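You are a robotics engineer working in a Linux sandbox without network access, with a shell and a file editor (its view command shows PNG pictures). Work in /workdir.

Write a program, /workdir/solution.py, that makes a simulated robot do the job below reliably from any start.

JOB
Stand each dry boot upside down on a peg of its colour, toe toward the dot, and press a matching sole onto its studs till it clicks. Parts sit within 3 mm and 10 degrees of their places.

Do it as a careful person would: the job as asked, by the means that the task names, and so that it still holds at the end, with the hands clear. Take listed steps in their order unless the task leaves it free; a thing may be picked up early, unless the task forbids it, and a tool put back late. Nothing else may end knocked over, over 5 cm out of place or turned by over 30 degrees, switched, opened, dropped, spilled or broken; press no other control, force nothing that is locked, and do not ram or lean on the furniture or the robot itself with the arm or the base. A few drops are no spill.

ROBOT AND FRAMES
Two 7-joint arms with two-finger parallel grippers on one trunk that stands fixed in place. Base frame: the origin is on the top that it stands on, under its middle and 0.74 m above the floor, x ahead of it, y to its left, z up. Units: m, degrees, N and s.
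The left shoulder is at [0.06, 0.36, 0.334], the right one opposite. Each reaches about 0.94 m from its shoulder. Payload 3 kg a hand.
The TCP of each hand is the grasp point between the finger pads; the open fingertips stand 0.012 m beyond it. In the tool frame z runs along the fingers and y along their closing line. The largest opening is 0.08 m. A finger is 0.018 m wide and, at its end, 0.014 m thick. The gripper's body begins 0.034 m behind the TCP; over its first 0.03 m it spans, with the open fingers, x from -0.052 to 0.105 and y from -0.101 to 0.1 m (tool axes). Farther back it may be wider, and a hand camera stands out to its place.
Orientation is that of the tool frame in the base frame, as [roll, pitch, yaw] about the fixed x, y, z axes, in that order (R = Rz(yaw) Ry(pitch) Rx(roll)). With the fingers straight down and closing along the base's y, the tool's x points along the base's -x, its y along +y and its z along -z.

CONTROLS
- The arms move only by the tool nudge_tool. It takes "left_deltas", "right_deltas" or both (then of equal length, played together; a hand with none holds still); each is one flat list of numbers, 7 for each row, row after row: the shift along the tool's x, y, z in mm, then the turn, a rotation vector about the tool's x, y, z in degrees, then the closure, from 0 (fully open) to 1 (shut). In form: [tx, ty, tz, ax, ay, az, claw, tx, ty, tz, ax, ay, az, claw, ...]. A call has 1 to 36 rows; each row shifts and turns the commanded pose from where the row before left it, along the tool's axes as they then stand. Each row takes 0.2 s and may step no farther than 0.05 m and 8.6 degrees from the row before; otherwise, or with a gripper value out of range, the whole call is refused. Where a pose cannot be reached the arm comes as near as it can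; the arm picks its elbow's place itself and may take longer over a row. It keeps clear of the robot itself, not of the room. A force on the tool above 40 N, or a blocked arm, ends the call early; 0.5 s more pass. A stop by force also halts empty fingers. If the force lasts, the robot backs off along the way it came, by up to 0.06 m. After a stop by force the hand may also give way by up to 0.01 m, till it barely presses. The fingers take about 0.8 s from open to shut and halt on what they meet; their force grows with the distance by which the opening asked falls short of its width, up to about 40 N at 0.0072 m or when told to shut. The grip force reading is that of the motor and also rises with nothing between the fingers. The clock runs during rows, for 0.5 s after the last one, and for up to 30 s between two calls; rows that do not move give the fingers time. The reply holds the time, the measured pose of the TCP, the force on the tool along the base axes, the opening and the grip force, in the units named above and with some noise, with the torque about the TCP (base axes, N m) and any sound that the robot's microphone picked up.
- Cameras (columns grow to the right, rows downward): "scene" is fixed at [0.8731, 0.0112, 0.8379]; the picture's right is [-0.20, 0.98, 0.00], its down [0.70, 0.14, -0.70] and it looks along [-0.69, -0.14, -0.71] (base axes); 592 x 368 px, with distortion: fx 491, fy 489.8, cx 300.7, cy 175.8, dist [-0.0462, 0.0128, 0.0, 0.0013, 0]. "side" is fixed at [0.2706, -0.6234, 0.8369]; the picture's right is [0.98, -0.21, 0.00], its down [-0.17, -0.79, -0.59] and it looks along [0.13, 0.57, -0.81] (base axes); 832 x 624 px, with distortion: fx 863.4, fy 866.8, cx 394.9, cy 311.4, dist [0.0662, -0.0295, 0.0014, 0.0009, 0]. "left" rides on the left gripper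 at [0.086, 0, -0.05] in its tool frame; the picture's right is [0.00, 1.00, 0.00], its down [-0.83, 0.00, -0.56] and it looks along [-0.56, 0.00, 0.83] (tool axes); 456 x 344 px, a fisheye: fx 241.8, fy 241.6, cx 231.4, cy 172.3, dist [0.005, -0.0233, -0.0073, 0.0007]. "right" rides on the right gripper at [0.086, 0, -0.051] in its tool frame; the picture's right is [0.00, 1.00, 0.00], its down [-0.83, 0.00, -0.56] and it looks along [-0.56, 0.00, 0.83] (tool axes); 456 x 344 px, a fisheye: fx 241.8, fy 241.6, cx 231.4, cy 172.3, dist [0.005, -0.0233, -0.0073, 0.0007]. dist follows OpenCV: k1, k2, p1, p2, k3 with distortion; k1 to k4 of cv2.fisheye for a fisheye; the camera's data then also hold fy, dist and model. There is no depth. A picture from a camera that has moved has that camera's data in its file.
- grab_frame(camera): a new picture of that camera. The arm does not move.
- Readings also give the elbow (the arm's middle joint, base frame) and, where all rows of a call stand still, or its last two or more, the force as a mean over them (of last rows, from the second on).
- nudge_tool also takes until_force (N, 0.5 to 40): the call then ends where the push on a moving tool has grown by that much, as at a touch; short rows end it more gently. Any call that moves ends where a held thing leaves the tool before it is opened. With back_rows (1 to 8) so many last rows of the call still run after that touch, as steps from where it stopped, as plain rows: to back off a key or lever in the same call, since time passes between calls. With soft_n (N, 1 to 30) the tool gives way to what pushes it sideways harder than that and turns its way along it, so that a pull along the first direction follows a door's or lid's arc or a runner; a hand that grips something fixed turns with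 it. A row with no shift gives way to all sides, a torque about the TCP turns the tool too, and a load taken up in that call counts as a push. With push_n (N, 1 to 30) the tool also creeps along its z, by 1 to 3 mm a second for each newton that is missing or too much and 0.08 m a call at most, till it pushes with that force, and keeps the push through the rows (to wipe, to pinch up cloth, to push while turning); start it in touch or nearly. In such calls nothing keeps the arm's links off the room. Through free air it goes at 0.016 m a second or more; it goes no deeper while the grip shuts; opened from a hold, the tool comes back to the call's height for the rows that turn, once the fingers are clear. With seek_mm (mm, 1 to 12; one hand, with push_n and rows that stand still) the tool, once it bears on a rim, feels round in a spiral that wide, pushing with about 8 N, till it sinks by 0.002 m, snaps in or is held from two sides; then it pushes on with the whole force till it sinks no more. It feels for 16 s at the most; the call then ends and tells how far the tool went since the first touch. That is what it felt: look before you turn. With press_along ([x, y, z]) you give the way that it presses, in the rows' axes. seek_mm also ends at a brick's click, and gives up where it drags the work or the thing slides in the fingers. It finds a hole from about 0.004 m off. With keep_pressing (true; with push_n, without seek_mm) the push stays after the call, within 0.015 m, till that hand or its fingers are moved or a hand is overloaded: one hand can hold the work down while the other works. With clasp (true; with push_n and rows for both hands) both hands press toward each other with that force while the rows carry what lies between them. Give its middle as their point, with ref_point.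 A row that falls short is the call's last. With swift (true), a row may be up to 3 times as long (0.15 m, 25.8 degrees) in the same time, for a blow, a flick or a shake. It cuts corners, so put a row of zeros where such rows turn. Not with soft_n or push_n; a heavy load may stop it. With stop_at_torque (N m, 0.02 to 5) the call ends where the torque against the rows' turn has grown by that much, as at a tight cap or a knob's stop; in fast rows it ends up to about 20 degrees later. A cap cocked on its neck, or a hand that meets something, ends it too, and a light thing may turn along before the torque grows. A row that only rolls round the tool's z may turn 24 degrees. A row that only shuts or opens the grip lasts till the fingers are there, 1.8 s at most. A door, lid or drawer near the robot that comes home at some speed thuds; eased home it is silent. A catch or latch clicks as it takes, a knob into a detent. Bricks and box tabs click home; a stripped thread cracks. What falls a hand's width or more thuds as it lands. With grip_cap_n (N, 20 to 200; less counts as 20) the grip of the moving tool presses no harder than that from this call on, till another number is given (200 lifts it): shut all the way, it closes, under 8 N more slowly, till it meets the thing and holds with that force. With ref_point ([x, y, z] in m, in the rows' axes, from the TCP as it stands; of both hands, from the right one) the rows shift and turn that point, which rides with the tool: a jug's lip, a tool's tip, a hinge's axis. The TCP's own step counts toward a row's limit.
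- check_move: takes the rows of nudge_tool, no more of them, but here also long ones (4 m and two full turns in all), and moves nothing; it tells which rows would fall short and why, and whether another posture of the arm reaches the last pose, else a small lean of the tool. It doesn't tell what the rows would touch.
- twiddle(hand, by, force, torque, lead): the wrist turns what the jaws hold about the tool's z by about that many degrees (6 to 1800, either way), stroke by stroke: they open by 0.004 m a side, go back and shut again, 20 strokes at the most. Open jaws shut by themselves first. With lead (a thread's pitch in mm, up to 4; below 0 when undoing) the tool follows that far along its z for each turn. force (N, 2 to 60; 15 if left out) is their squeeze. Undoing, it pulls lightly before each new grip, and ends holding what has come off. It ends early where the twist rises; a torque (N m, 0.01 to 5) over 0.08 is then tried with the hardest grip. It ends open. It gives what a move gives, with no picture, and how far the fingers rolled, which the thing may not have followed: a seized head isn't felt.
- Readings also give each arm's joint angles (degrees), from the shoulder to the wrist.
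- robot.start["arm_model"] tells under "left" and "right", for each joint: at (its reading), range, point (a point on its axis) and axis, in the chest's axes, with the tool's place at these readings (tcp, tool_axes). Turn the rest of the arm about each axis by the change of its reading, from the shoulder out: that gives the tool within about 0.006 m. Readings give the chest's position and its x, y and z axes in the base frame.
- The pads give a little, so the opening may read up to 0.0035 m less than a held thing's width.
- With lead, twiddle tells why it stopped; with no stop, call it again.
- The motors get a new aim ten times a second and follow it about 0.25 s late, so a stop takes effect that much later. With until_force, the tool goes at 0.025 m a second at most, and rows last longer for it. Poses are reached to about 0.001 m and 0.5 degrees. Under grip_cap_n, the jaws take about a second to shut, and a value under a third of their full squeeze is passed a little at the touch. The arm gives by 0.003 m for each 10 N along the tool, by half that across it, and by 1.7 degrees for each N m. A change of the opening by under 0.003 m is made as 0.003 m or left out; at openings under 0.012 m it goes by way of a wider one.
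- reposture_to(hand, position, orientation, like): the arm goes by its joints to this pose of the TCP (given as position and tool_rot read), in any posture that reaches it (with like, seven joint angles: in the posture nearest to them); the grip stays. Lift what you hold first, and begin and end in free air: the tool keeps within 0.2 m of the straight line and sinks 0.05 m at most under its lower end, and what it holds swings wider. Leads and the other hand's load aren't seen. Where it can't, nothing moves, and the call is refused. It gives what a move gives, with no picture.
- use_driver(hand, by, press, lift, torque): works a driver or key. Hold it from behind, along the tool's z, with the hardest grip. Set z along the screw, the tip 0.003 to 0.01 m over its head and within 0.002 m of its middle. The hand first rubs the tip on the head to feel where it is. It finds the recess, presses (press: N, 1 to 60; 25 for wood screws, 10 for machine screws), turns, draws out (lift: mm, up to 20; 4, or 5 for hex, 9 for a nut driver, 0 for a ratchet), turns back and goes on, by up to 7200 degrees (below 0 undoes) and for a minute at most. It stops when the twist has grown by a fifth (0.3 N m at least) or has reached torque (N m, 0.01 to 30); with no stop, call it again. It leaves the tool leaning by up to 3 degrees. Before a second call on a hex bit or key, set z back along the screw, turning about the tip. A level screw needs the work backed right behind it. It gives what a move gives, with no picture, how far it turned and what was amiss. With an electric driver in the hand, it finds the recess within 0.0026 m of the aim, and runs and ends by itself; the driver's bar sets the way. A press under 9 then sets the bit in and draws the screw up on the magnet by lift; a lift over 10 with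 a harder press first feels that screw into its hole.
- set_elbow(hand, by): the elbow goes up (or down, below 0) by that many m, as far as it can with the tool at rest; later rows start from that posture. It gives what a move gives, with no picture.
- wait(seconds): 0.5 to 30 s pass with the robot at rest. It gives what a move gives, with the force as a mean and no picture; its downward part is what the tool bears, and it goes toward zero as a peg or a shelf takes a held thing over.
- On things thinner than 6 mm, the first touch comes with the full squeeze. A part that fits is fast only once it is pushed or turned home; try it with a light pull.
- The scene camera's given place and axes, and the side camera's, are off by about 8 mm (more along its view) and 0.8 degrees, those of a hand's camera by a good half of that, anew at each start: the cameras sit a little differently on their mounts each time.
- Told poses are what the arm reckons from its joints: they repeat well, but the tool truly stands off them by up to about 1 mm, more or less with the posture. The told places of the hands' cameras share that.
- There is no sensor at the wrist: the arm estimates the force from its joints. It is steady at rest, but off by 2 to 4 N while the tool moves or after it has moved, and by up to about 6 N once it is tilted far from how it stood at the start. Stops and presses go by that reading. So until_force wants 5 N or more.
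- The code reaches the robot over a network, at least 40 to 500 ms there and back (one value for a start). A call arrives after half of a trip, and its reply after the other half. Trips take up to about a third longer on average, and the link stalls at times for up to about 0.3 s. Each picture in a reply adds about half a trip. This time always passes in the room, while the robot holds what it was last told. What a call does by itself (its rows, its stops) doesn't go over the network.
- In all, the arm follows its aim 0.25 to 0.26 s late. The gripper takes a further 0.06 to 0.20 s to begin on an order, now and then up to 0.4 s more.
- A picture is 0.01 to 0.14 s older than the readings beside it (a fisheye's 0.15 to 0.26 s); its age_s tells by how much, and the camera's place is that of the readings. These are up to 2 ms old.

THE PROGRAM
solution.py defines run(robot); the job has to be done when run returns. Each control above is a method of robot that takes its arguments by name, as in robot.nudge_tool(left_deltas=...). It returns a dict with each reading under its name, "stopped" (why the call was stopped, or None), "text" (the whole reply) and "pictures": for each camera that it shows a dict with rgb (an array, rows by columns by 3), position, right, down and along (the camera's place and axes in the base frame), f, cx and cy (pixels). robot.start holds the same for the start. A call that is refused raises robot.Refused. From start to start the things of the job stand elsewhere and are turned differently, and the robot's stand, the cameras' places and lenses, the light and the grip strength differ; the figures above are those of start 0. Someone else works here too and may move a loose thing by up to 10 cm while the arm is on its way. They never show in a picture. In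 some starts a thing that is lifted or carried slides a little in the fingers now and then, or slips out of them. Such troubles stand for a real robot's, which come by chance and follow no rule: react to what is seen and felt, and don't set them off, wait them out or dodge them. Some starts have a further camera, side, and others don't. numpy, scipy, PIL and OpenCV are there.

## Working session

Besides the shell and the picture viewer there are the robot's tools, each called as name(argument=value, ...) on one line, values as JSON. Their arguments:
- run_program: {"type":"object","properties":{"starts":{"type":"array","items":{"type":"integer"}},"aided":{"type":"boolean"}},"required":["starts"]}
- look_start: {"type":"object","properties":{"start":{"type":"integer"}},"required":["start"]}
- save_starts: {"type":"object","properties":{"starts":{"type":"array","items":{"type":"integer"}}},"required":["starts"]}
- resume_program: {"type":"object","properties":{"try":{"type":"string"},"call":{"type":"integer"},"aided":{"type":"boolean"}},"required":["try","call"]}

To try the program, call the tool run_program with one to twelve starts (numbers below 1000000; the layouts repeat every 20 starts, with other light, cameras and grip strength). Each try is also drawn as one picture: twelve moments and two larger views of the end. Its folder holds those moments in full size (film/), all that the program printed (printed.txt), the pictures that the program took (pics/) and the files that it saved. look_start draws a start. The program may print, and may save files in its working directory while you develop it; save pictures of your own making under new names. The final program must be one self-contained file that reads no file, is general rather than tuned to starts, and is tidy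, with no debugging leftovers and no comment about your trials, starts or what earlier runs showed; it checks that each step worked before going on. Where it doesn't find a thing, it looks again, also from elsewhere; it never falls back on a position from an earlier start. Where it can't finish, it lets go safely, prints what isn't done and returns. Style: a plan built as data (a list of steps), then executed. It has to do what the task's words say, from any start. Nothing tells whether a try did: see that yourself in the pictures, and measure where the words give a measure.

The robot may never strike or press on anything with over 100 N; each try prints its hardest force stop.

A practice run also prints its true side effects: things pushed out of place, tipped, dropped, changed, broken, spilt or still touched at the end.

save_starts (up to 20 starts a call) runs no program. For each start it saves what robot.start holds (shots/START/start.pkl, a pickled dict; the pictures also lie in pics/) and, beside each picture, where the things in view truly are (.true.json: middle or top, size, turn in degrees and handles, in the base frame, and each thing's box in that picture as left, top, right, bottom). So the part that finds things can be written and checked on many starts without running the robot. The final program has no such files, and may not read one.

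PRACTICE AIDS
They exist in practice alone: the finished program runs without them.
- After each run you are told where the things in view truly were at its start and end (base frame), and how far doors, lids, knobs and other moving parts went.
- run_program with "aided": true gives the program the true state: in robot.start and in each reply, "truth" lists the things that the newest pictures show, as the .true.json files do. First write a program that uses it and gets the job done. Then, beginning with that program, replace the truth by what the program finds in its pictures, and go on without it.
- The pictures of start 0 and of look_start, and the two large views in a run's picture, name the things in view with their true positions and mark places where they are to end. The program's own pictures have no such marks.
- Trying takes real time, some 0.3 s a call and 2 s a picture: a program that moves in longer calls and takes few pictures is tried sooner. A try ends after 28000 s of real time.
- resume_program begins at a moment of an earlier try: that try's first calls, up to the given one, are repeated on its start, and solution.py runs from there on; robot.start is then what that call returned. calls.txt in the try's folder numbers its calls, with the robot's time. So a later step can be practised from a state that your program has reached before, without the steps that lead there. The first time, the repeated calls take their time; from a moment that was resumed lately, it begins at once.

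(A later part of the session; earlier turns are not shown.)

```bash
cd /workdir/dev; cat p4_fit.py p5_room.py
```

```text
# ---------------------------------------------------------------- the parts' shapes


def boot_distance(points, shape):
    """Distance (m) to a boot: x toward the toe, z from the underside up the shaft's axis."""
    heel, toe, heel_long, toe_long, heel_wide, toe_wide, heel_high, toe_high, heel_z, toe_z, \
        ankle_long, rim_long, ankle_wide, rim_wide, height, blend = shape
    x, y, z = np.moveaxis(points * 1000, -1, 0)
    s = np.clip((x - heel) / (toe - heel), 0, 1)
    long, wide = heel_long + s * (toe_long - heel_long), heel_wide + s * (toe_wide - heel_wide)
    high = heel_high + s * (toe_high - heel_high)
    a, b, c = (x - heel - s * (toe - heel)) / long, y / wide, (z - heel_z - s * (toe_z - heel_z)) / high
    norm = np.sqrt(a * a + b * b + c * c) + 1e-9
    foot = (norm - 1) * norm / np.sqrt((a / long) ** 2 + (b / wide) ** 2 + (c / high) ** 2 + 1e-12)
    s = np.clip(2 * z / height - 1, 0, 1)
    long, wide = ankle_long + s * (rim_long - ankle_long), ankle_wide + s * (rim_wide - ankle_wide)
    norm = np.hypot(x / long, y / wide) + 1e-9
    shaft = np.maximum((norm - 1) * norm / (np.hypot(x / long ** 2, y / wide ** 2) + 1e-9), 0.2 * height - z)
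    body = np.minimum(foot, shaft) - np.maximum(blend - np.abs(foot - shaft), 0) ** 2 / (4 * blend)
    return np.maximum(body, np.abs(z - height / 2) - height / 2) / 1000


def sole_distance(points, shape):
    """Distance (m) to a sole: x toward the toe, z from the middle of its holed side to the tread."""
    length, heel_radius, toe_radius, thick, block_back, block_front, block_wide, height = shape
    x, y, z = np.moveaxis(points * 1000, -1, 0)
    heel, toe = heel_radius - length / 2, length / 2 - toe_radius
    s = np.clip((x - heel) / (toe - heel), 0, 1)
    rim = np.hypot(x - heel - s * (toe - heel), y) - heel_radius - s * (toe_radius - heel_radius)
    slab = np.maximum(rim, np.abs(z - thick / 2) - thick / 2)
    block = np.maximum(np.maximum(x - block_front, block_back - x), np.abs(y) - block_wide)
    return np.minimum(slab, np.maximum(block, np.maximum(z - height, 2 - z))) / 1000


def graze(distance, middle, eyes, rays):
    """For each ray in a part's frame: how near it comes to the surface, and where."""
    depth = np.sum((middle - eyes) * rays, 1)
    for span, count in ((0.026, 19), (0.003, 9), (0.0007, 5)):
        depths = depth[:, None] + np.linspace(-span, span, count)
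        near = distance(eyes[:, None] + depths[..., None] * rays[:, None])
        depth = depths[np.arange(len(depth)), near.argmin(1)]
    return near.min(1), eyes + depth[:, None] * rays


class Kind:
    """A sort of part: its colour, its shape, and the x of its two studs or holes."""

    def __init__(self, colour, distance, shape, width, joints):
        self.colour, self.width, self.joints = colour, width, np.array(joints)
        self.distance = functools.partial(distance, shape=shape)
        self.is_boot = distance is boot_distance
        self.name = colour + (" boot" if self.is_boot else " sole")
        grid = np.mgrid[-24:32:0.8, -14:14:0.8, -1:42:0.8].reshape(3, -1).T / 1000
        depth = self.distance(grid)
        self.middle = grid[depth < 0].mean(0)
        self.filling = np.random.default_rng(0).permutation(grid[(depth < -0.0005) & (depth > -0.002)])[:70]
        skin = grid[np.abs(depth) < 0.0006]
        skin = skin - self.distance(skin)[:, None] * self.normals(skin)
        radius = width / 2
        if self.is_boot:
            self.height, toe = shape[14] / 1000, (shape[1] + shape[3]) / 1000
            pieces = skin[:, 2] < 0.65 * width, skin[:, 0] < radius
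            self.balls = np.vstack([balls(0.006 * Z, (self.height - 0.007) * Z, radius, 4),
                                    balls([radius / 2, 0, 0.006], [toe - radius, 0, 0.006], radius, 2)])
            self.rests = turn(X, 90), turn(X, -90), turn(X, 180), turn(Y, -90)
        else:
            self.height, self.length = shape[7] / 1000, shape[0] / 1000
            end = self.length / 2 - 0.007
            pieces = skin[:, 2] < shape[3] / 1000 + 0.0001, skin[:, 0] < shape[5] / 1000
            self.balls = np.vstack([balls([-end, y, 0.0055], [end, y, 0.0055], 0.0055, 5)
                                    for y in (radius - 0.0055, 0.0055 - radius)])
            self.rests = np.eye(3), turn(X, 180) @ turn(Y, -6), turn(X, 90), turn(X, -90)
        ways = unit(np.random.default_rng(0).normal(size=(3, 400)).T)
        self.hulls = [skin[piece][np.unique((skin[piece] @ ways.T).argmax(0))] for piece in pieces]

    def normals(self, points):
        nudge = 2e-4 * np.eye(3)
        return unit(self.distance(points[:, None] + nudge) - self.distance(points[:, None] - nudge))

    def lowest(self, pose):
        return carry(pose, np.vstack(self.hulls))[:, 2].min()

    def silhouette(self, pose, view):
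        mask = np.zeros(view.light.shape, np.uint8)
        for hull in self.hulls:
            corners = np.round(16 * view.project(carry(pose, hull))).astype(np.int32)
            cv2.fillConvexPoly(mask, cv2.convexHull(corners), 1, shift=4)
        return mask


BLUE = Kind("blue", boot_distance, (-0.6, 17.6, 13.2, 11.6, 11.5, 11.5, 11.3, 11.2, 6.5, 5.4,
                                    10.9, 12.4, 11.0, 11.2, 39.7, 3.1), 0.022, (-0.0033, 0.0182))
PINK = Kind("pink", boot_distance, (0.0, 14.8, 11.3, 9.7, 9.5, 9.3, 9.5, 9.5, 4.9, 4.4,
                                    9.0, 10.3, 9.0, 9.5, 30.5, 3.8), 0.018, (-0.0027, 0.0151))
BLACK = Kind("black", sole_distance, (44.0, 11.5, 12.15, 7.1, -19.0, -8.0, 9.0, 10.4), 0.024, (-0.0117, 0.0097))
BROWN = Kind("brown", sole_distance, (36.6, 9.55, 10.1, 7.1, -15.7, -6.7, 7.4, 10.4), 0.020, (-0.0097, 0.0081))
KINDS = BLUE, PINK, BLACK, BROWN
BOOT_FOR = {"blue": BLUE, "pink": PINK}
SOLE_FOR = {"blue": BLACK, "pink": BROWN}


def edge_rays(kind, pose, view, reach):
    """The rays of the edges found near the outline that the part has at a pose, and how many were sought."""
    mask = kind.silhouette(pose, view)
    inner = (mask * view.free) > 0
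    if inner.sum() < 30:
        return np.zeros((0, 3)), 0
    line = max(cv2.findContours(mask, cv2.RETR_EXTERNAL, cv2.CHAIN_APPROX_NONE)[0], key=len)[:, 0]
    line = gaussian_filter1d(line.astype(float), 1.5, axis=0, mode="wrap")
    outward = unit(np.roll(line, -2, 0) - np.roll(line, 2, 0))[:, ::-1] * [-1, 1]
    every = 1 + len(line) // 130
    line, outward = line[::every], outward[::every]
    likeness = view.likeness(kind.colour, np.percentile(view.light[inner], 60))
    pixels, seen = view.edges(likeness, line, outward, max(2, round(reach / view.pixel_size(pose[:3, 3]))))
    sought = sample(view.free, [line + 3 * outward, line - 3 * outward]).min(0) > 0
    return view.rays(pixels[seen]), sought.sum()


FIT_ROUNDS = (0.0025, (0.0015, 0.001, 0.0007)), (0.0015, (0.0007, 0.0005, 0.0005))


def fit(kind, prior, spread, views, reach=0.004, play=1e-6):
    """The pose whose outline lies on the edges, and how well (0 to 1).

    spread is the prior's, in mm and degrees along and about the part's axes. Blur makes a part seem a little
    fatter or thinner, and each view may be off its place by some play (m); both are fitted along."""
    sizes = np.r_[np.array(spread[:3]) / 1000, np.radians(spread[3:]), 0.0002, [play] * 3 * len(views)]
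    pose, fatter, offsets = prior, 0.0, np.zeros((len(views), 3))
    for reach, scales in ((reach, (reach, reach / 2, 0.0015)), *FIT_ROUNDS):
        found = [edge_rays(kind, shifted(pose, offset), view, reach) for view, offset in zip(views, offsets)]
        if sum(len(rays) for rays, _ in found) < 12:
            return pose, 0.0
        rays, sought = np.vstack([rays for rays, _ in found]), sum(count for _, count in found)
        source = np.repeat(np.eye(len(views)), [len(rays) for rays, _ in found], axis=0)
        for scale in scales:
            eyes = source @ ([view.eye for view in views] - offsets)
            miss, points = graze(kind.distance, kind.middle, carry(inverse(pose), eyes), rays @ pose[:3, :3])
            miss, normals = miss - fatter, kind.normals(points)
            by_view = (source[:, :, None] * (normals @ pose[:3, :3].T)[:, None]).reshape(len(miss), -1)
            slope = -np.c_[normals, np.cross(points, normals), np.ones(len(miss)), by_view]
            weight = 1 / (1 + (miss / scale) ** 2) ** 2 / 0.0007 ** 2
            pull = slope.T @ (weight * miss) + np.r_[untwist(inverse(prior) @ pose), fatter, offsets.ravel()] / sizes ** 2
            step = -np.linalg.solve(slope.T @ (weight[:, None] * slope) + np.diag(1 / sizes ** 2), pull)
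            pose, fatter, offsets = pose @ twist(step[:6]), fatter + step[6], offsets + step[7:].reshape(-1, 3)
    grain = 0.0002 + 0.001 * np.linalg.norm(eyes - pose[:3, 3], axis=1)
    return pose, np.sum(1 / (1 + (miss / grain) ** 2)) / max(sought, len(miss))


# ---------------------------------------------------------------- the room and the way through it

MAT_TOP, BLOCK_TOP, PEG_TOP = 0.009, 0.034, 0.070
MAT_HALF, BLOCK_HALF = np.array([0.100, 0.250]), np.array([0.042, 0.092])
PEG_X, DOT_X, PEG_YS = -0.012, 0.020, (-0.066, -0.022, 0.022, 0.066)
SEAT = {BLUE: 0.0563, PINK: 0.0473}
STUD = 0.005


class Trouble(Exception):
    """A step did not work out."""


class NoWay(Trouble):
    """An arm could not be brought to a pose."""


class Moved(Trouble):
    """The block, or a part on it, is not where it was."""


class Missing(Trouble):
    """A part was not found in several searches of the whole table."""


class Part:
    """A boot or a sole: where it was last seen and how well, and the peg that it has gone to."""

    def __init__(self, kind, pose, quality=1.0):
        self.kind, self.pose, self.quality, self.peg = kind, pose, quality, None

    @property
    def middle(self):
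        return carry(self.pose, self.kind.middle)


class Room:
    """The things on the table. The block's frame lies on its top, with x from the pegs toward the dots."""

    def __init__(self):
        self.mat, self.block, self.colours, self.parts = None, None, None, []

    def peg(self, index):
        """The frame at the foot of a peg."""
        return self.block @ frame(pos=[PEG_X, PEG_YS[index], 0])

    def loose(self, kind=None):
        return [part for part in self.parts if part.peg is None and kind in (None, part.kind)]

    def at_pegs(self):
        return [part for part in self.parts if part.peg is not None]

    def mounted(self, kind):
        """The parts of a kind that are in their places, by peg."""
        return {part.peg: part for part in self.at_pegs() if part.kind is kind}

    def tops(self):
        """The uppermost part at each peg that has one."""
        return list({part.peg: part for part in sorted(self.at_pegs(), key=lambda part: not part.kind.is_boot)}.values())

    def place_for(self, kind, peg):
        """The pose in which a part is to end at a peg."""
        if kind.is_boot:
            return self.peg(peg) @ frame(turn(X, 180), SEAT[kind] * Z)
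        boot = BOOT_FOR[self.colours[peg]]
        return self.peg(peg) @ frame(pos=[boot.joints.mean() - kind.joints.mean(), 0, SEAT[boot]])

    def move_block(self, block):
        for part in self.at_pegs():
            part.pose = block @ inverse(self.block) @ part.pose
        self.block = block

    @staticmethod
    def outline(parts):
        return np.vstack([carry_balls(part.pose, part.kind.balls) for part in parts] + [np.zeros((0, 4))])

    def support(self, point):
        """The height of the flat top that lies under a point."""
        for pose, half in ((self.block, BLOCK_HALF), (self.mat, MAT_HALF)):
            if np.all(np.abs(carry(inverse(pose), point)[:2]) < half):
                return pose[2, 3]
        return 0.0

    def fixed_distance(self, points):
        near = [points[..., 2], points[..., 0] + 0.26,
                box_distance(points, [-0.1, -0.85, 0], [0.25, 0.3, 0.26]),
                np.maximum(np.hypot(points[..., 0], points[..., 1]) - 0.051, points[..., 2] - 0.05),
                rod_distance(points, [0, 0, 0], [0, 0, 0.06], 0.042),
                box_distance(points, [-0.027, 0, 0.093], [0.098, 0.023, 0.009]) - 0.005,
                rod_distance(points, [-0.005, 0, 0.1], [-0.16, 0, 0.8], 0.027)]
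        if self.block is None:
            return np.min(near + [points[..., 2] - 0.11], 0)
        on_block = carry(inverse(self.block), points)
        near += [box_distance(carry(inverse(self.mat), points), -0.02 * Z, np.r_[MAT_HALF + 0.001, 0.02]),
                 box_distance(on_block, -0.02 * Z, np.r_[BLOCK_HALF + 0.001, 0.02])]
        near += [rod_distance(on_block, [PEG_X, y, 0], [PEG_X, y, PEG_TOP - BLOCK_TOP - 0.003], 0.005) for y in PEG_YS]
        return np.min(near, 0)

    def is_open(self, point, eye):
        """Whether nothing fixed, and no part at a peg, hides a place from an eye."""
        line = point + np.arange(0.008, min(0.2, np.linalg.norm(eye - point)), 0.004)[:, None] * unit(eye - point)
        return np.all(self.fixed_distance(line) > 0) and np.all(ball_distance(line, self.outline(self.at_pegs())) > 0)

    def clearance(self, outline, skip=(), others=()):
        """For each stack of balls, its distance from the room, from the parts not skipped and from other balls."""
        things = np.vstack([self.outline([part for part in self.parts if part not in skip]), *others])
        points = outline[..., :3]
        return (np.minimum(self.fixed_distance(points), ball_distance(points, things)) - outline[..., 3]).min(-1)


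def hand_outline(opening, load=None):
    """Balls round a hand in the tool's frame; load is a held part's kind and its pose in that frame."""
    held = [] if load is None else [carry_balls(load[1], load[0].balls)]
    return np.vstack([HAND_BALLS, finger_balls(opening)] + held)


BODY, BARE = len(HAND_BALLS), len(hand_outline(0))
BEST_MERIT, GOOD_MERIT, FAIR_MERIT = 265, 235, 215


class Planner:
    """Postures and paths of one arm among the things of the room and the balls round the other arm."""

    def __init__(self, arm, room, outline, others, skip, shunned):
        self.arm, self.room, self.outline, self.others = arm, room, outline, others
        self.skip, self.shunned = skip, shunned

    def hand_clearance(self, poses):
        outline = carry_balls(poses, self.outline)
        guard = self.arm.guard_distance(outline[..., :BARE, :3]) - outline[..., :BARE, 3]
        body = ball_distance(outline[..., :BODY, :3], self.room.outline(self.room.at_pegs())) - outline[..., :BODY, 3] - 0.005
        return np.min([self.room.clearance(outline, self.skip, [self.others, self.arm.column]), guard.min(-1), body.min(-1)], 0)

    def link_clearance(self, joints):
        """How far the links are from the room and from the arm's own body, each less a margin."""
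        links = self.arm.outline(joints)
        far = np.concatenate([links[:, 10:], carry_balls(self.arm.reach(joints), HAND_BALLS)], 1)
        own = np.linalg.norm(far[:, 3:, None, :3] - links[:, None, :7, :3], axis=-1) - far[:, 3:, None, 3] - links[:, None, :7, 3]
        column = ball_distance(links[:, 7:, :3], self.arm.column) - links[:, 7:, 3]
        outside = self.room.clearance(links[:, 3:], self.skip, [self.others]) - 0.008
        return outside, np.minimum(own.min((1, 2)) - 0.026, column.min(1) - 0.045)

    def postures(self, pose, near=None, pull=0.25):
        """The clear postures at a pose and their merits, best first."""
        joints = self.arm.postures(pose, 2.0)
        joints = joints[self.arm.slack(joints) > 4]
        if not len(joints):
            return joints, np.zeros(0)
        outside, own = self.link_clearance(joints)
        agility, elbow = self.arm.agility(joints), self.arm.outline(joints)[:, 8, 2]
        merit = (3 * np.minimum(self.arm.slack(joints), 16) + 1000 * np.minimum(outside, 0.04) + 1000 * np.minimum(own, 0.025)
                 + 430 * np.minimum(agility, 0.07) + 200 * elbow
                 - 0.3 * np.abs(joints[:, 2]) - 0.4 * np.maximum(np.abs(joints[:, 4]) - 90, 0))
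        if near is not None:
            merit = merit - pull * np.abs(joints - near).max(1)
        order = [i for i in np.argsort(-merit) if min(outside[i], own[i], agility[i] - 0.012) > 0]
        return joints[order], merit[order]

    def follow(self, poses, near=None, pull=0.25):
        """Merit and joint angles for poses that the arm can go through one after the other, or None."""
        if self.hand_clearance(np.array(poses)).min() < 0:
            return None
        if any(np.all(np.less(gap(pose, bad), (0.01, 20))) for pose in poses for bad in self.shunned):
            return None
        options = []
        for pose in poses:
            options.append(self.postures(pose, None if options else near, pull))
            if not len(options[-1][0]):
                return None
        best = None
        for first, merit in zip(*options[0]):
            chain = [first]
            for (joints, _), a, b in zip(options[1:], poses, poses[1:]):
                change = np.abs(joints - chain[-1]).max(1)
                distance, angle = gap(a, b)
                if change.min() > 8 + 400 * distance + 1.5 * angle:
                    break
                chain.append(joints[change.argmin()])
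            else:
                best = merit, chain
                break
        return best

    def move_test(self, ends, widest):
        """A test for even joint moves that asks for more clearance, up to the widest, the farther they are from both ends."""
        tips = self.arm.reach(ends)
        outside, own = self.link_clearance(ends)
        at_ends = np.minimum(outside, self.hand_clearance(tips))

        @functools.lru_cache(None)
        def clear(a, b):
            joints = np.linspace(a, b, 3 + int(np.abs(np.subtract(a, b)).max() / 3))
            poses = self.arm.reach(joints)
            away = cdist(poses[:, :3, 3], tips[:, :3, 3])
            wanted = np.minimum((np.minimum(0.6 * at_ends, at_ends - 0.001) + 4 * widest * away).min(1), widest)
            if np.any(self.hand_clearance(poses) < wanted):
                return False
            outside, from_self = self.link_clearance(joints)
            return np.all(outside > wanted) and from_self.min() > min(own.min(), 0) - 0.002

        return clear

    def plain_route(self, start, goal, clear):
        """The shortest of the routes that go straight, or up, over by at most one bend, and down; or None."""
        def raised(joints):
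            found, pose = [joints], self.arm.reach(np.array(joints))
            for lift in (0.08 * Z, 0.16 * Z, 0.12 * Z + 0.06 * X):
                options = self.postures(shifted(pose, lift), joints, pull=3)[0]
                found += [tuple(options[0])] if len(options) else []
            return found

        def length(path):
            joints = np.array(path)
            return (np.linalg.norm(np.diff(joints[:, :6], axis=0), axis=1).sum()
                    + 200 * np.linalg.norm(np.diff(self.arm.reach(joints)[:, :3, 3], axis=0), axis=1).sum())

        if clear(start, goal):
            return [start, goal]
        legs = [(a, b) for a in raised(start) if clear(start, a) for b in raised(goal) if clear(b, goal)]
        random = np.random.default_rng(0)
        paths = [[start, a, b, goal] for a, b in legs]
        for _ in range(150):
            a, b = legs[random.integers(len(legs))] if legs else (start, goal)
            via = np.add(a, b) / 2 + random.normal(size=7) * [25, 25, 25, 25, 30, 35, 30]
            paths.append([start, a, tuple(np.clip(via, self.arm.low + 8, self.arm.high - 8)), b, goal])
        return next((path for path in sorted(paths, key=length) if all(map(clear, path, path[1:]))), None)

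    def searched_route(self, start, goal, clear):
        """A route from growing trees of clear moves from both ends till they meet; or None."""
        random, trees = np.random.default_rng(0), [[[start]], [[goal]]]
        for attempt in range(1500):
            tree, other = trees[attempt % 2], trees[1 - attempt % 2]
            aim = random.uniform(self.arm.low + 8, self.arm.high - 8)
            branch = tree[cdist([aim], [path[-1] for path in tree]).argmin()]
            tip = tuple(branch[-1] + unit(aim - branch[-1]) * min(random.uniform(8, 60), np.linalg.norm(aim - branch[-1])))
            if clear(branch[-1], tip):
                tree.append(branch + [tip])
                facing = other[cdist([tip], [path[-1] for path in other]).argmin()]
                if clear(tip, facing[-1]):
                    path = tree[-1] + facing[::-1]
                    path, short = path[::-1] if attempt % 2 else path, [0]
                    while short[-1] < len(path) - 1:
                        short.append(next(i for i in range(len(path) - 1, short[-1], -1) if clear(path[short[-1]], path[i])))
                    return [path[i] for i in short]
        return None

    def route(self, start, goal):
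        """Postures between which the joints can move evenly from start to goal."""
        for widest, way in itertools.product((0.025, 0.01), (self.plain_route, self.searched_route)):
            path = way(tuple(start), tuple(goal), self.move_test(np.array([start, goal]), widest))
            if path:
                return [np.array(b) for a, b in zip(path, path[1:]) if a != b] or [goal]
        raise NoWay("no route was found")

    def pieces(self, start, goal):
        """An even joint move cut into pieces along which the tool goes nearly straight, and has room to go straight."""
        poses = self.arm.reach(np.linspace(start, goal, 12))
        tips = poses[:, :3, 3]
        stray = rod_distance(tips, tips[0], tips[-1] + 1e-6, 0).max()
        room = self.hand_clearance(np.array([between(poses[0], poses[-1], share) for share in np.linspace(0, 1, 12)]))
        level = tips[:, 2].min() > min(tips[0, 2], tips[-1, 2]) - 0.025
        if stray < 0.004 or stray < 0.12 and level and room.min() >= min(0.02, room[0], room[-1]) - 0.003:
            return [goal]
        return self.pieces(start, (start + goal) / 2) + self.pieces((start + goal) / 2, goal)
```

```bash
cd /workdir/dev; cat p6_hand.py p7_find.py 
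```

```text
# ---------------------------------------------------------------- the hands

WIDEST = 0.08
PLAY = 0.005


class Hand:
    """One arm with its gripper and its camera."""

    def __init__(self, cell, name):
        self.cell, self.name, self.side = cell, name, 1 if name == "left" else -1
        start = cell.readings
        self.arm = Arm(start["arm_model"][name], frame(np.array(start["chest axes"]).T, start["chest position"]))
        picture = start["pictures"][name]
        axes = Rotation.from_matrix(np.c_[picture["right"], picture["down"], picture["along"]]).as_matrix()
        self.camera = Camera(inverse(self.pose) @ frame(axes, picture["position"]))
        self.closure = 1 - self.opening / WIDEST
        self.part, self.grip, self.hold, self.grip_width = None, None, None, 0.0
        self.shunned = []
        self.home = frame(turn(Z, 20 * self.side) @ DOWN, [0.44, 0.52 * self.side, 0.36])
        self.home_joints = self.planner(others=np.zeros((0, 4))).postures(self.home)[0][0]

    def reading(self, what):
        return self.cell.readings[f"{self.name}_{what}"]

    @property
    def pose(self):
        return frame(Rotation.from_euler("xyz", self.reading("tool_rot"), degrees=True).as_matrix(), self.reading("position"))

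    @property
    def joints(self):
        return np.array(self.reading("joint angles"))

    @property
    def opening(self):
        return self.reading("opening")

    @property
    def other(self):
        return next(hand for hand in self.cell.hands if hand is not self)

    def own_outline(self, opening=None):
        return hand_outline(opening or self.opening, self.part and (self.part.kind, self.hold))

    def outline(self, joints=None, own=None):
        """Balls round the whole arm, as it stands or in another posture."""
        pose = self.pose if joints is None else self.arm.reach(joints)
        return np.vstack([self.arm.column, self.arm.outline(self.joints if joints is None else joints),
                          carry_balls(pose, self.own_outline() if own is None else own)])

    def planner(self, own=None, others=None, skip=()):
        return Planner(self.arm, self.cell.room, self.own_outline() if own is None else own,
                       self.other.outline() if others is None else others, skip, self.shunned)

    def planner_alone(self, own=None, skip=()):
        """A planner for the time when the other arm is parked."""
        return self.planner(own, self.other.outline(self.other.home_joints), skip)

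    def order(self, rows, **options):
        """Play rows of shift (mm) and turn (degrees) at the present closure; tells why they stopped, if they did."""
        for first in range(0, len(rows), 36):
            deltas = [float(value) for row in rows[first:first + 36] for value in (*row, self.closure)]
            if self.cell.ask("nudge_tool", **{self.name + "_deltas": deltas}, **options):
                break
        return self.cell.readings["stopped"]

    def move(self, target, step=0.02, **options):
        """Go to a pose in a straight line."""
        distance, angle = gap(self.pose, target)
        count = max(1, math.ceil(distance / step), math.ceil(angle / 6))
        poses = [between(self.pose, target, share) for share in np.linspace(0, 1, count + 1)]
        rows = [untwist(inverse(a) @ b) * np.repeat([1000, 180 / math.pi], 3) for a, b in zip(poses, poses[1:])]
        return self.order(rows + [np.zeros(6)], **options)

    def settle(self, target, within=0.0005, step=0.02):
        """Go to a pose through free air and work off what the joints fall short by."""
        for _ in range(5):
            if self.move(target, step, until_force=12):
                raise Trouble(f"the {self.name} hand met something on its way")
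            distance, angle = gap(self.pose, target)
            if distance < within and angle < 0.5 + 300 * within:
                return
        if distance > within + 0.002:
            raise Trouble(f"the {self.name} arm does not get to its place")

    def swing(self, joints, pose, halvings=4):
        """One even move of the joints; one that the robot refuses is made in two halves."""
        angles = Rotation.from_matrix(pose[:3, :3]).as_euler("xyz", degrees=True)
        try:
            if self.cell.ask("reposture_to", hand=self.name, position=pose[:3, 3].tolist(),
                             orientation=angles.tolist(), like=joints.tolist()):
                raise Trouble(f"the {self.name} arm was stopped on its way")
        except NoWay:
            if not halvings:
                raise
            half = (self.joints + joints) / 2
            self.swing(half, self.arm.reach(half), halvings - 1)
            self.swing(joints, pose, halvings - 1)

    def go(self, target, joints):
        """Go to a pose and posture by the joints, on a way that keeps clear of everything.

        A pose that is not reached is shunned for the rest of the step."""
        planner = self.planner()
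        with contextlib.suppress(NoWay):
            for _ in range(3):
                route = planner.route(self.joints, joints)
                for leg in [piece for a, b in zip([self.joints] + route, route) for piece in planner.pieces(a, b)]:
                    self.swing(leg, target if np.array_equal(leg, joints) else self.arm.reach(leg))
                    if np.abs(self.joints - leg).max() > 25:
                        break
                if np.all(np.less(gap(self.pose, target), (0.005, 3))):
                    return
        self.shunned.append(target)
        raise NoWay(f"no clear way for the {self.name} arm")

    def open(self, width):
        self.closure = 1 - min(width, WIDEST) / WIDEST
        self.order([np.zeros(6)])

    def shut(self, force):
        self.closure = 1.0
        self.order([np.zeros(6)], grip_cap_n=force)

    def look(self):
        self.cell.ask("wait", seconds=0.5)
        picture = self.cell.robot.grab_frame(camera=self.name)["pictures"][self.name]
        return View(picture, self.pose, self.opening, self.camera)

    def best_view(self, poses, near=None, dislike=3.0):
        """Merit, pose and joint angles of the handiest of some poses, the earlier ones preferred; or None."""
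        planner, found = self.planner_alone(), []
        for rank, pose in enumerate(poses):
            if any(merit > BEST_MERIT - dislike * rank for merit, _, _ in found):
                break
            room = planner.hand_clearance(pose)
            reached = room > 0.008 and planner.follow([pose], *((self.joints, 0.25) if near is None else (near, 2)))
            if reached:
                found.append((reached[0] - dislike * rank - 1000 * max(0.02 - room, 0), pose, reached[1][0]))
        return max(found, key=lambda option: option[0], default=None)

    def view(self, poses, near=None):
        """A list with a picture from one of the poses, or an empty list if none can be had."""
        found = self.best_view(poses, near)
        if found is None:
            return []
        self.other.park()
        try:
            self.go(*found[1:])
        except NoWay as trouble:
            print(f"a view was left out: {trouble}")
            return []
        return [self.look()]

    def park(self):
        if gap(self.pose, self.home)[0] > 0.01:
            self.go(self.home, self.home_joints)

    def take(self, part, grip):
        """Shut on a part that lies between the fingers, which centres and squares it."""
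        self.shut(30 if part.kind.is_boot else 200)
        if abs(self.opening - grip.width) > 0.004:
            self.open(grip.width + 2 * PLAY)
            raise Trouble(f"the fingers missed the {part.kind.name}")
        off = untwist(inverse(self.pose) @ part.pose @ grip.pose)
        self.hold = twist(off * [1, 0, 1, 1, 1, 0]) @ inverse(grip.pose)
        self.part, self.grip, self.grip_width = part, grip, self.opening
        if part in self.cell.room.parts:
            self.cell.room.parts.remove(part)

    def release(self, play=PLAY):
        """Open the fingers a little; the part that they held is returned with its pose."""
        part, self.part = self.part, None
        part.pose = self.pose @ self.hold
        self.open(self.grip_width + 2 * play)
        return part

    def check_grip(self):
        if self.part and self.opening < 0.6 * self.grip_width:
            part, self.part = self.part, None
            below = carry(self.pose @ self.hold, part.kind.middle) * [1, 1, 0]
            self.cell.room.parts.append(Part(part.kind, frame(part.kind.rests[0], below + (self.cell.room.support(below) + 0.005) * Z)))
            raise Trouble(f"the {part.kind.name} slipped out of the {self.name} hand")


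def viewpoint(target, distance, azimuth, elevation):
    """The tool's pose that points its camera at a target."""
    rot = turn(Z, azimuth) @ turn(Y, elevation - 56) @ DOWN
    return frame(rot, target - rot @ (distance * np.array([-0.56, 0, 0.83]) + CAMERA_IN_TOOL))


class Cell:
    """The robot, its latest readings and what is known of the room."""

    def __init__(self, robot):
        self.robot, self.readings, self.clicked = robot, robot.start, False
        self.room, self.overviews, self.tried = Room(), 0, []
        self.hands = [Hand(self, name) for name in HANDS]

    def ask(self, control, **arguments):
        """Call a control; tells why it was stopped, if it was."""
        try:
            self.readings = getattr(self.robot, control)(**arguments)
        except self.robot.Refused as refusal:
            raise NoWay(f"{control} was refused: {refusal}") from refusal
        self.clicked |= any(word in str(self.readings.get("heard")) for word in ("snap", "click"))
        for hand in self.hands:
            hand.check_grip()
        return self.readings["stopped"]


# ---------------------------------------------------------------- finding the mat, the block and its marks

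PLAN_CORNER, PLAN_GRAIN, PLAN_SIZE = np.array([0.0, -0.55]), 0.002, (320, 550)
MARKS = np.array([[x, y, 0] for x in (DOT_X, PEG_X) for y in PEG_YS])
MARK_RADII = np.repeat([0.005, 0.008], len(PEG_YS))


def balance(camera, views):
    """Take the mat, the one big bluish thing before the robot, for the camera's grey."""
    tints = []
    for view in views:
        pixels = view.project(np.mgrid[0.16:0.5:0.005, -0.3:0.3:0.005, MAT_TOP:1].reshape(3, -1).T)[None]
        tints.append(sample(view.raw_tint, pixels)[0][sample(view.free, pixels)[0] > 0])
    tints = np.vstack(tints)
    camera.white = np.median(tints[tints[:, 1] > np.percentile(tints[:, 1], 85) - 0.05], 0)


def ground_plan(views, colour, z):
    """Seen from above, how much each place at a height has a colour, as a mean over the views."""
    grid = np.mgrid[:PLAN_SIZE[0], :PLAN_SIZE[1]].transpose(1, 2, 0) * PLAN_GRAIN + PLAN_CORNER
    grid = np.dstack([grid, np.full(PLAN_SIZE, z)])
    total, count = np.zeros(PLAN_SIZE), 1e-3
    for view in views:
        pixels = view.project(grid)
        weight = sample(view.free, pixels) / np.sum((grid - view.eye) ** 2, -1) ** 2
        total, count = total + weight * sample(view.likeness(colour), pixels), count + weight
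    return (total / count).astype(np.float32)


def on_plan(plan, points):
    return sample(plan, (points[..., 1::-1] - PLAN_CORNER[::-1]) / PLAN_GRAIN)


def best_overlay(layers, pose):
    """The level pose near a given one at which weighted points score highest on their plans, and that score."""
    steps = np.mgrid[-3:4, -3:4, -3:4].reshape(3, -1).T
    for size in (0.004, 0.0015, 0.0005):
        poses = np.array([shifted(pose, [size * x, size * y, 0]) @ frame(turn(Z, 300 * size * yaw)) for x, y, yaw in steps])
        score = sum(on_plan(plan, carry_balls(poses, points)) @ points[:, 3] for plan, points in layers)
        pose = poses[score.argmax()]
    return pose, score.max()


def border(half):
    """Points just within a rectangle's sides, weighing 1 in all, and just without, weighing -1."""
    corners = np.array([[1, 1, 0], [1, -1, 0], [-1, -1, 0], [-1, 1, 0], [1, 1, 0]])
    return np.vstack([balls(a * np.r_[half + out, 0], b * np.r_[half + out, 0], -np.sign(out) / 160, 20)
                      for out in (-0.004, -0.0015, 0.0015, 0.004) for a, b in zip(corners, corners[1:])])


def rectangle(plan, half, z):
    """The middle and the turn at which a rectangle best fills a patch of the plan, with y along its length."""
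    size = int(2.4 * half.max() / PLAN_GRAIN) | 1
    offsets = (np.mgrid[:size, :size].transpose(1, 2, 0) - size // 2) * PLAN_GRAIN
    found = []
    for yaw in range(-90, 90, 5):
        beyond = (np.abs(offsets @ turn(Z, yaw)[:2, :2]) - half).max(-1)
        inside, around = beyond < 0, (beyond > 0) & (beyond < 0.02)
        score = cv2.filter2D(plan, -1, (inside / inside.sum() - around / around.sum()).astype(np.float32), borderType=cv2.BORDER_CONSTANT)
        place = np.array(np.unravel_index(score.argmax(), score.shape)) * PLAN_GRAIN + PLAN_CORNER
        found.append((score.max(), frame(turn(Z, yaw), np.r_[place, z])))
    return max(found, key=lambda option: option[0])[1]


def find_mat(views):
    plan = np.maximum(ground_plan(views, "mat", MAT_TOP), ground_plan(views, "blue", MAT_TOP))
    pose, score = best_overlay([(plan, border(MAT_HALF))], rectangle(plan, MAT_HALF, MAT_TOP))
    if score < 0.15:
        raise Trouble("the mat was not found")
    return pose


def rough_blocks(views):
    """The two frames, half a turn apart, that the block may have."""
    wood, blue, pink = (ground_plan(views, colour, BLOCK_TOP) for colour in ("wood", "blue", "pink"))
    marked = cv2.GaussianBlur(np.maximum(blue, pink), (0, 0), 1.5)
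    spots = np.c_[MARKS, np.full(len(MARKS), 0.25)]
    pose, score = best_overlay([(wood, border(BLOCK_HALF)), (marked, spots)], rectangle(wood, BLOCK_HALF, BLOCK_TOP))
    if score < 0.3:
        raise Trouble("the peg block was not found")
    return [pose, pose @ frame(turn(Z, 180), (PEG_X + DOT_X) * X)]


def peg_colours(block, views):
    dots = carry(block, MARKS[:len(PEG_YS)])
    bluer = sum(sample(view.likeness("blue") - view.likeness("pink"), view.project(dots)[None])[0] for view in views)
    return ["blue" if value > 0 else "pink" for value in bluer]


def strongest(view, likeness, centre, reach):
    """The middle of the strongest spot within reach of a level place."""
    offsets = np.mgrid[-24:25, -24:25, 0:1][..., 0].transpose(1, 2, 0) * 0.001
    patch = cv2.GaussianBlur(sample(likeness, view.project(centre + offsets)), (0, 0), 4)
    patch = patch * (np.linalg.norm(offsets, axis=-1) < reach)
    return centre + offsets.reshape(-1, 3)[patch.argmax()] if patch.max() > 0.15 else centre


def fit_marks(block, views, camera=None, yaw_spread=5.0):
    """Fit the block's frame, and the camera's mount if one is given, to the rims of the dots and rings.

    Returns the frame and, for each mark, the share of its rim that lies where it should."""
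    start, values = block, np.zeros(11)
    spread = np.r_[0.01, 0.01, 0.001 if camera else 0.0004, math.radians(yaw_spread), 0.0003, [0.006] * 3, [0.01] * 3]
    free = 11 if camera else 5

    def place(values):
        if camera:
            camera.mount = camera.told_mount @ twist(values[5:])
        return shifted(start, values[:3]) @ twist([0, 0, 0, 0, 0, values[3]])

    def misses(values, rims):
        block = place(values)
        return np.concatenate([np.linalg.norm(view.on_level(pixels, block[2, 3]) - carry(block, MARKS[index]), axis=1)
                               - MARK_RADII[index] - values[4] for view, pixels, index in rims])

    likenesses = [view.likeness("mark") for view in views]
    for reach, scale in ((0.004, 0.006), (0.004, 0.0015), (0.002, 0.0004), (0.0012, 0.0003)):
        rims = []
        for view, likeness in zip(views, likenesses):
            centres = carry(block, MARKS)
            if camera and scale > 0.005:
                coloured = np.maximum(view.likeness("blue"), view.likeness("pink"))
                centres = [strongest(view, coloured, centre, 0.017) for centre in centres]
            found = [view.disc_edges(likeness, centre, radius, reach) for centre, radius in zip(centres, MARK_RADII)]
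            rims.append((view, np.vstack(found), np.repeat(np.arange(len(MARKS)), [len(pixels) for pixels in found])))
        if sum(len(rim[1]) for rim in rims) < 12:
            return start, np.zeros(len(MARKS))

        def residuals(some):
            miss = misses(np.r_[some, values[free:]], rims) / scale
            return np.r_[miss / np.sqrt(1 + miss ** 2), some / spread[:free]]

        values[:free] = least_squares(residuals, values[:free], x_scale=spread[:free], max_nfev=20).x
        block = place(values)
    fitting = np.abs(misses(values, rims)) < 0.0006
    return block, np.bincount(np.concatenate([rim[2] for rim in rims]), fitting, len(MARKS)) / (28 * len(views))
```

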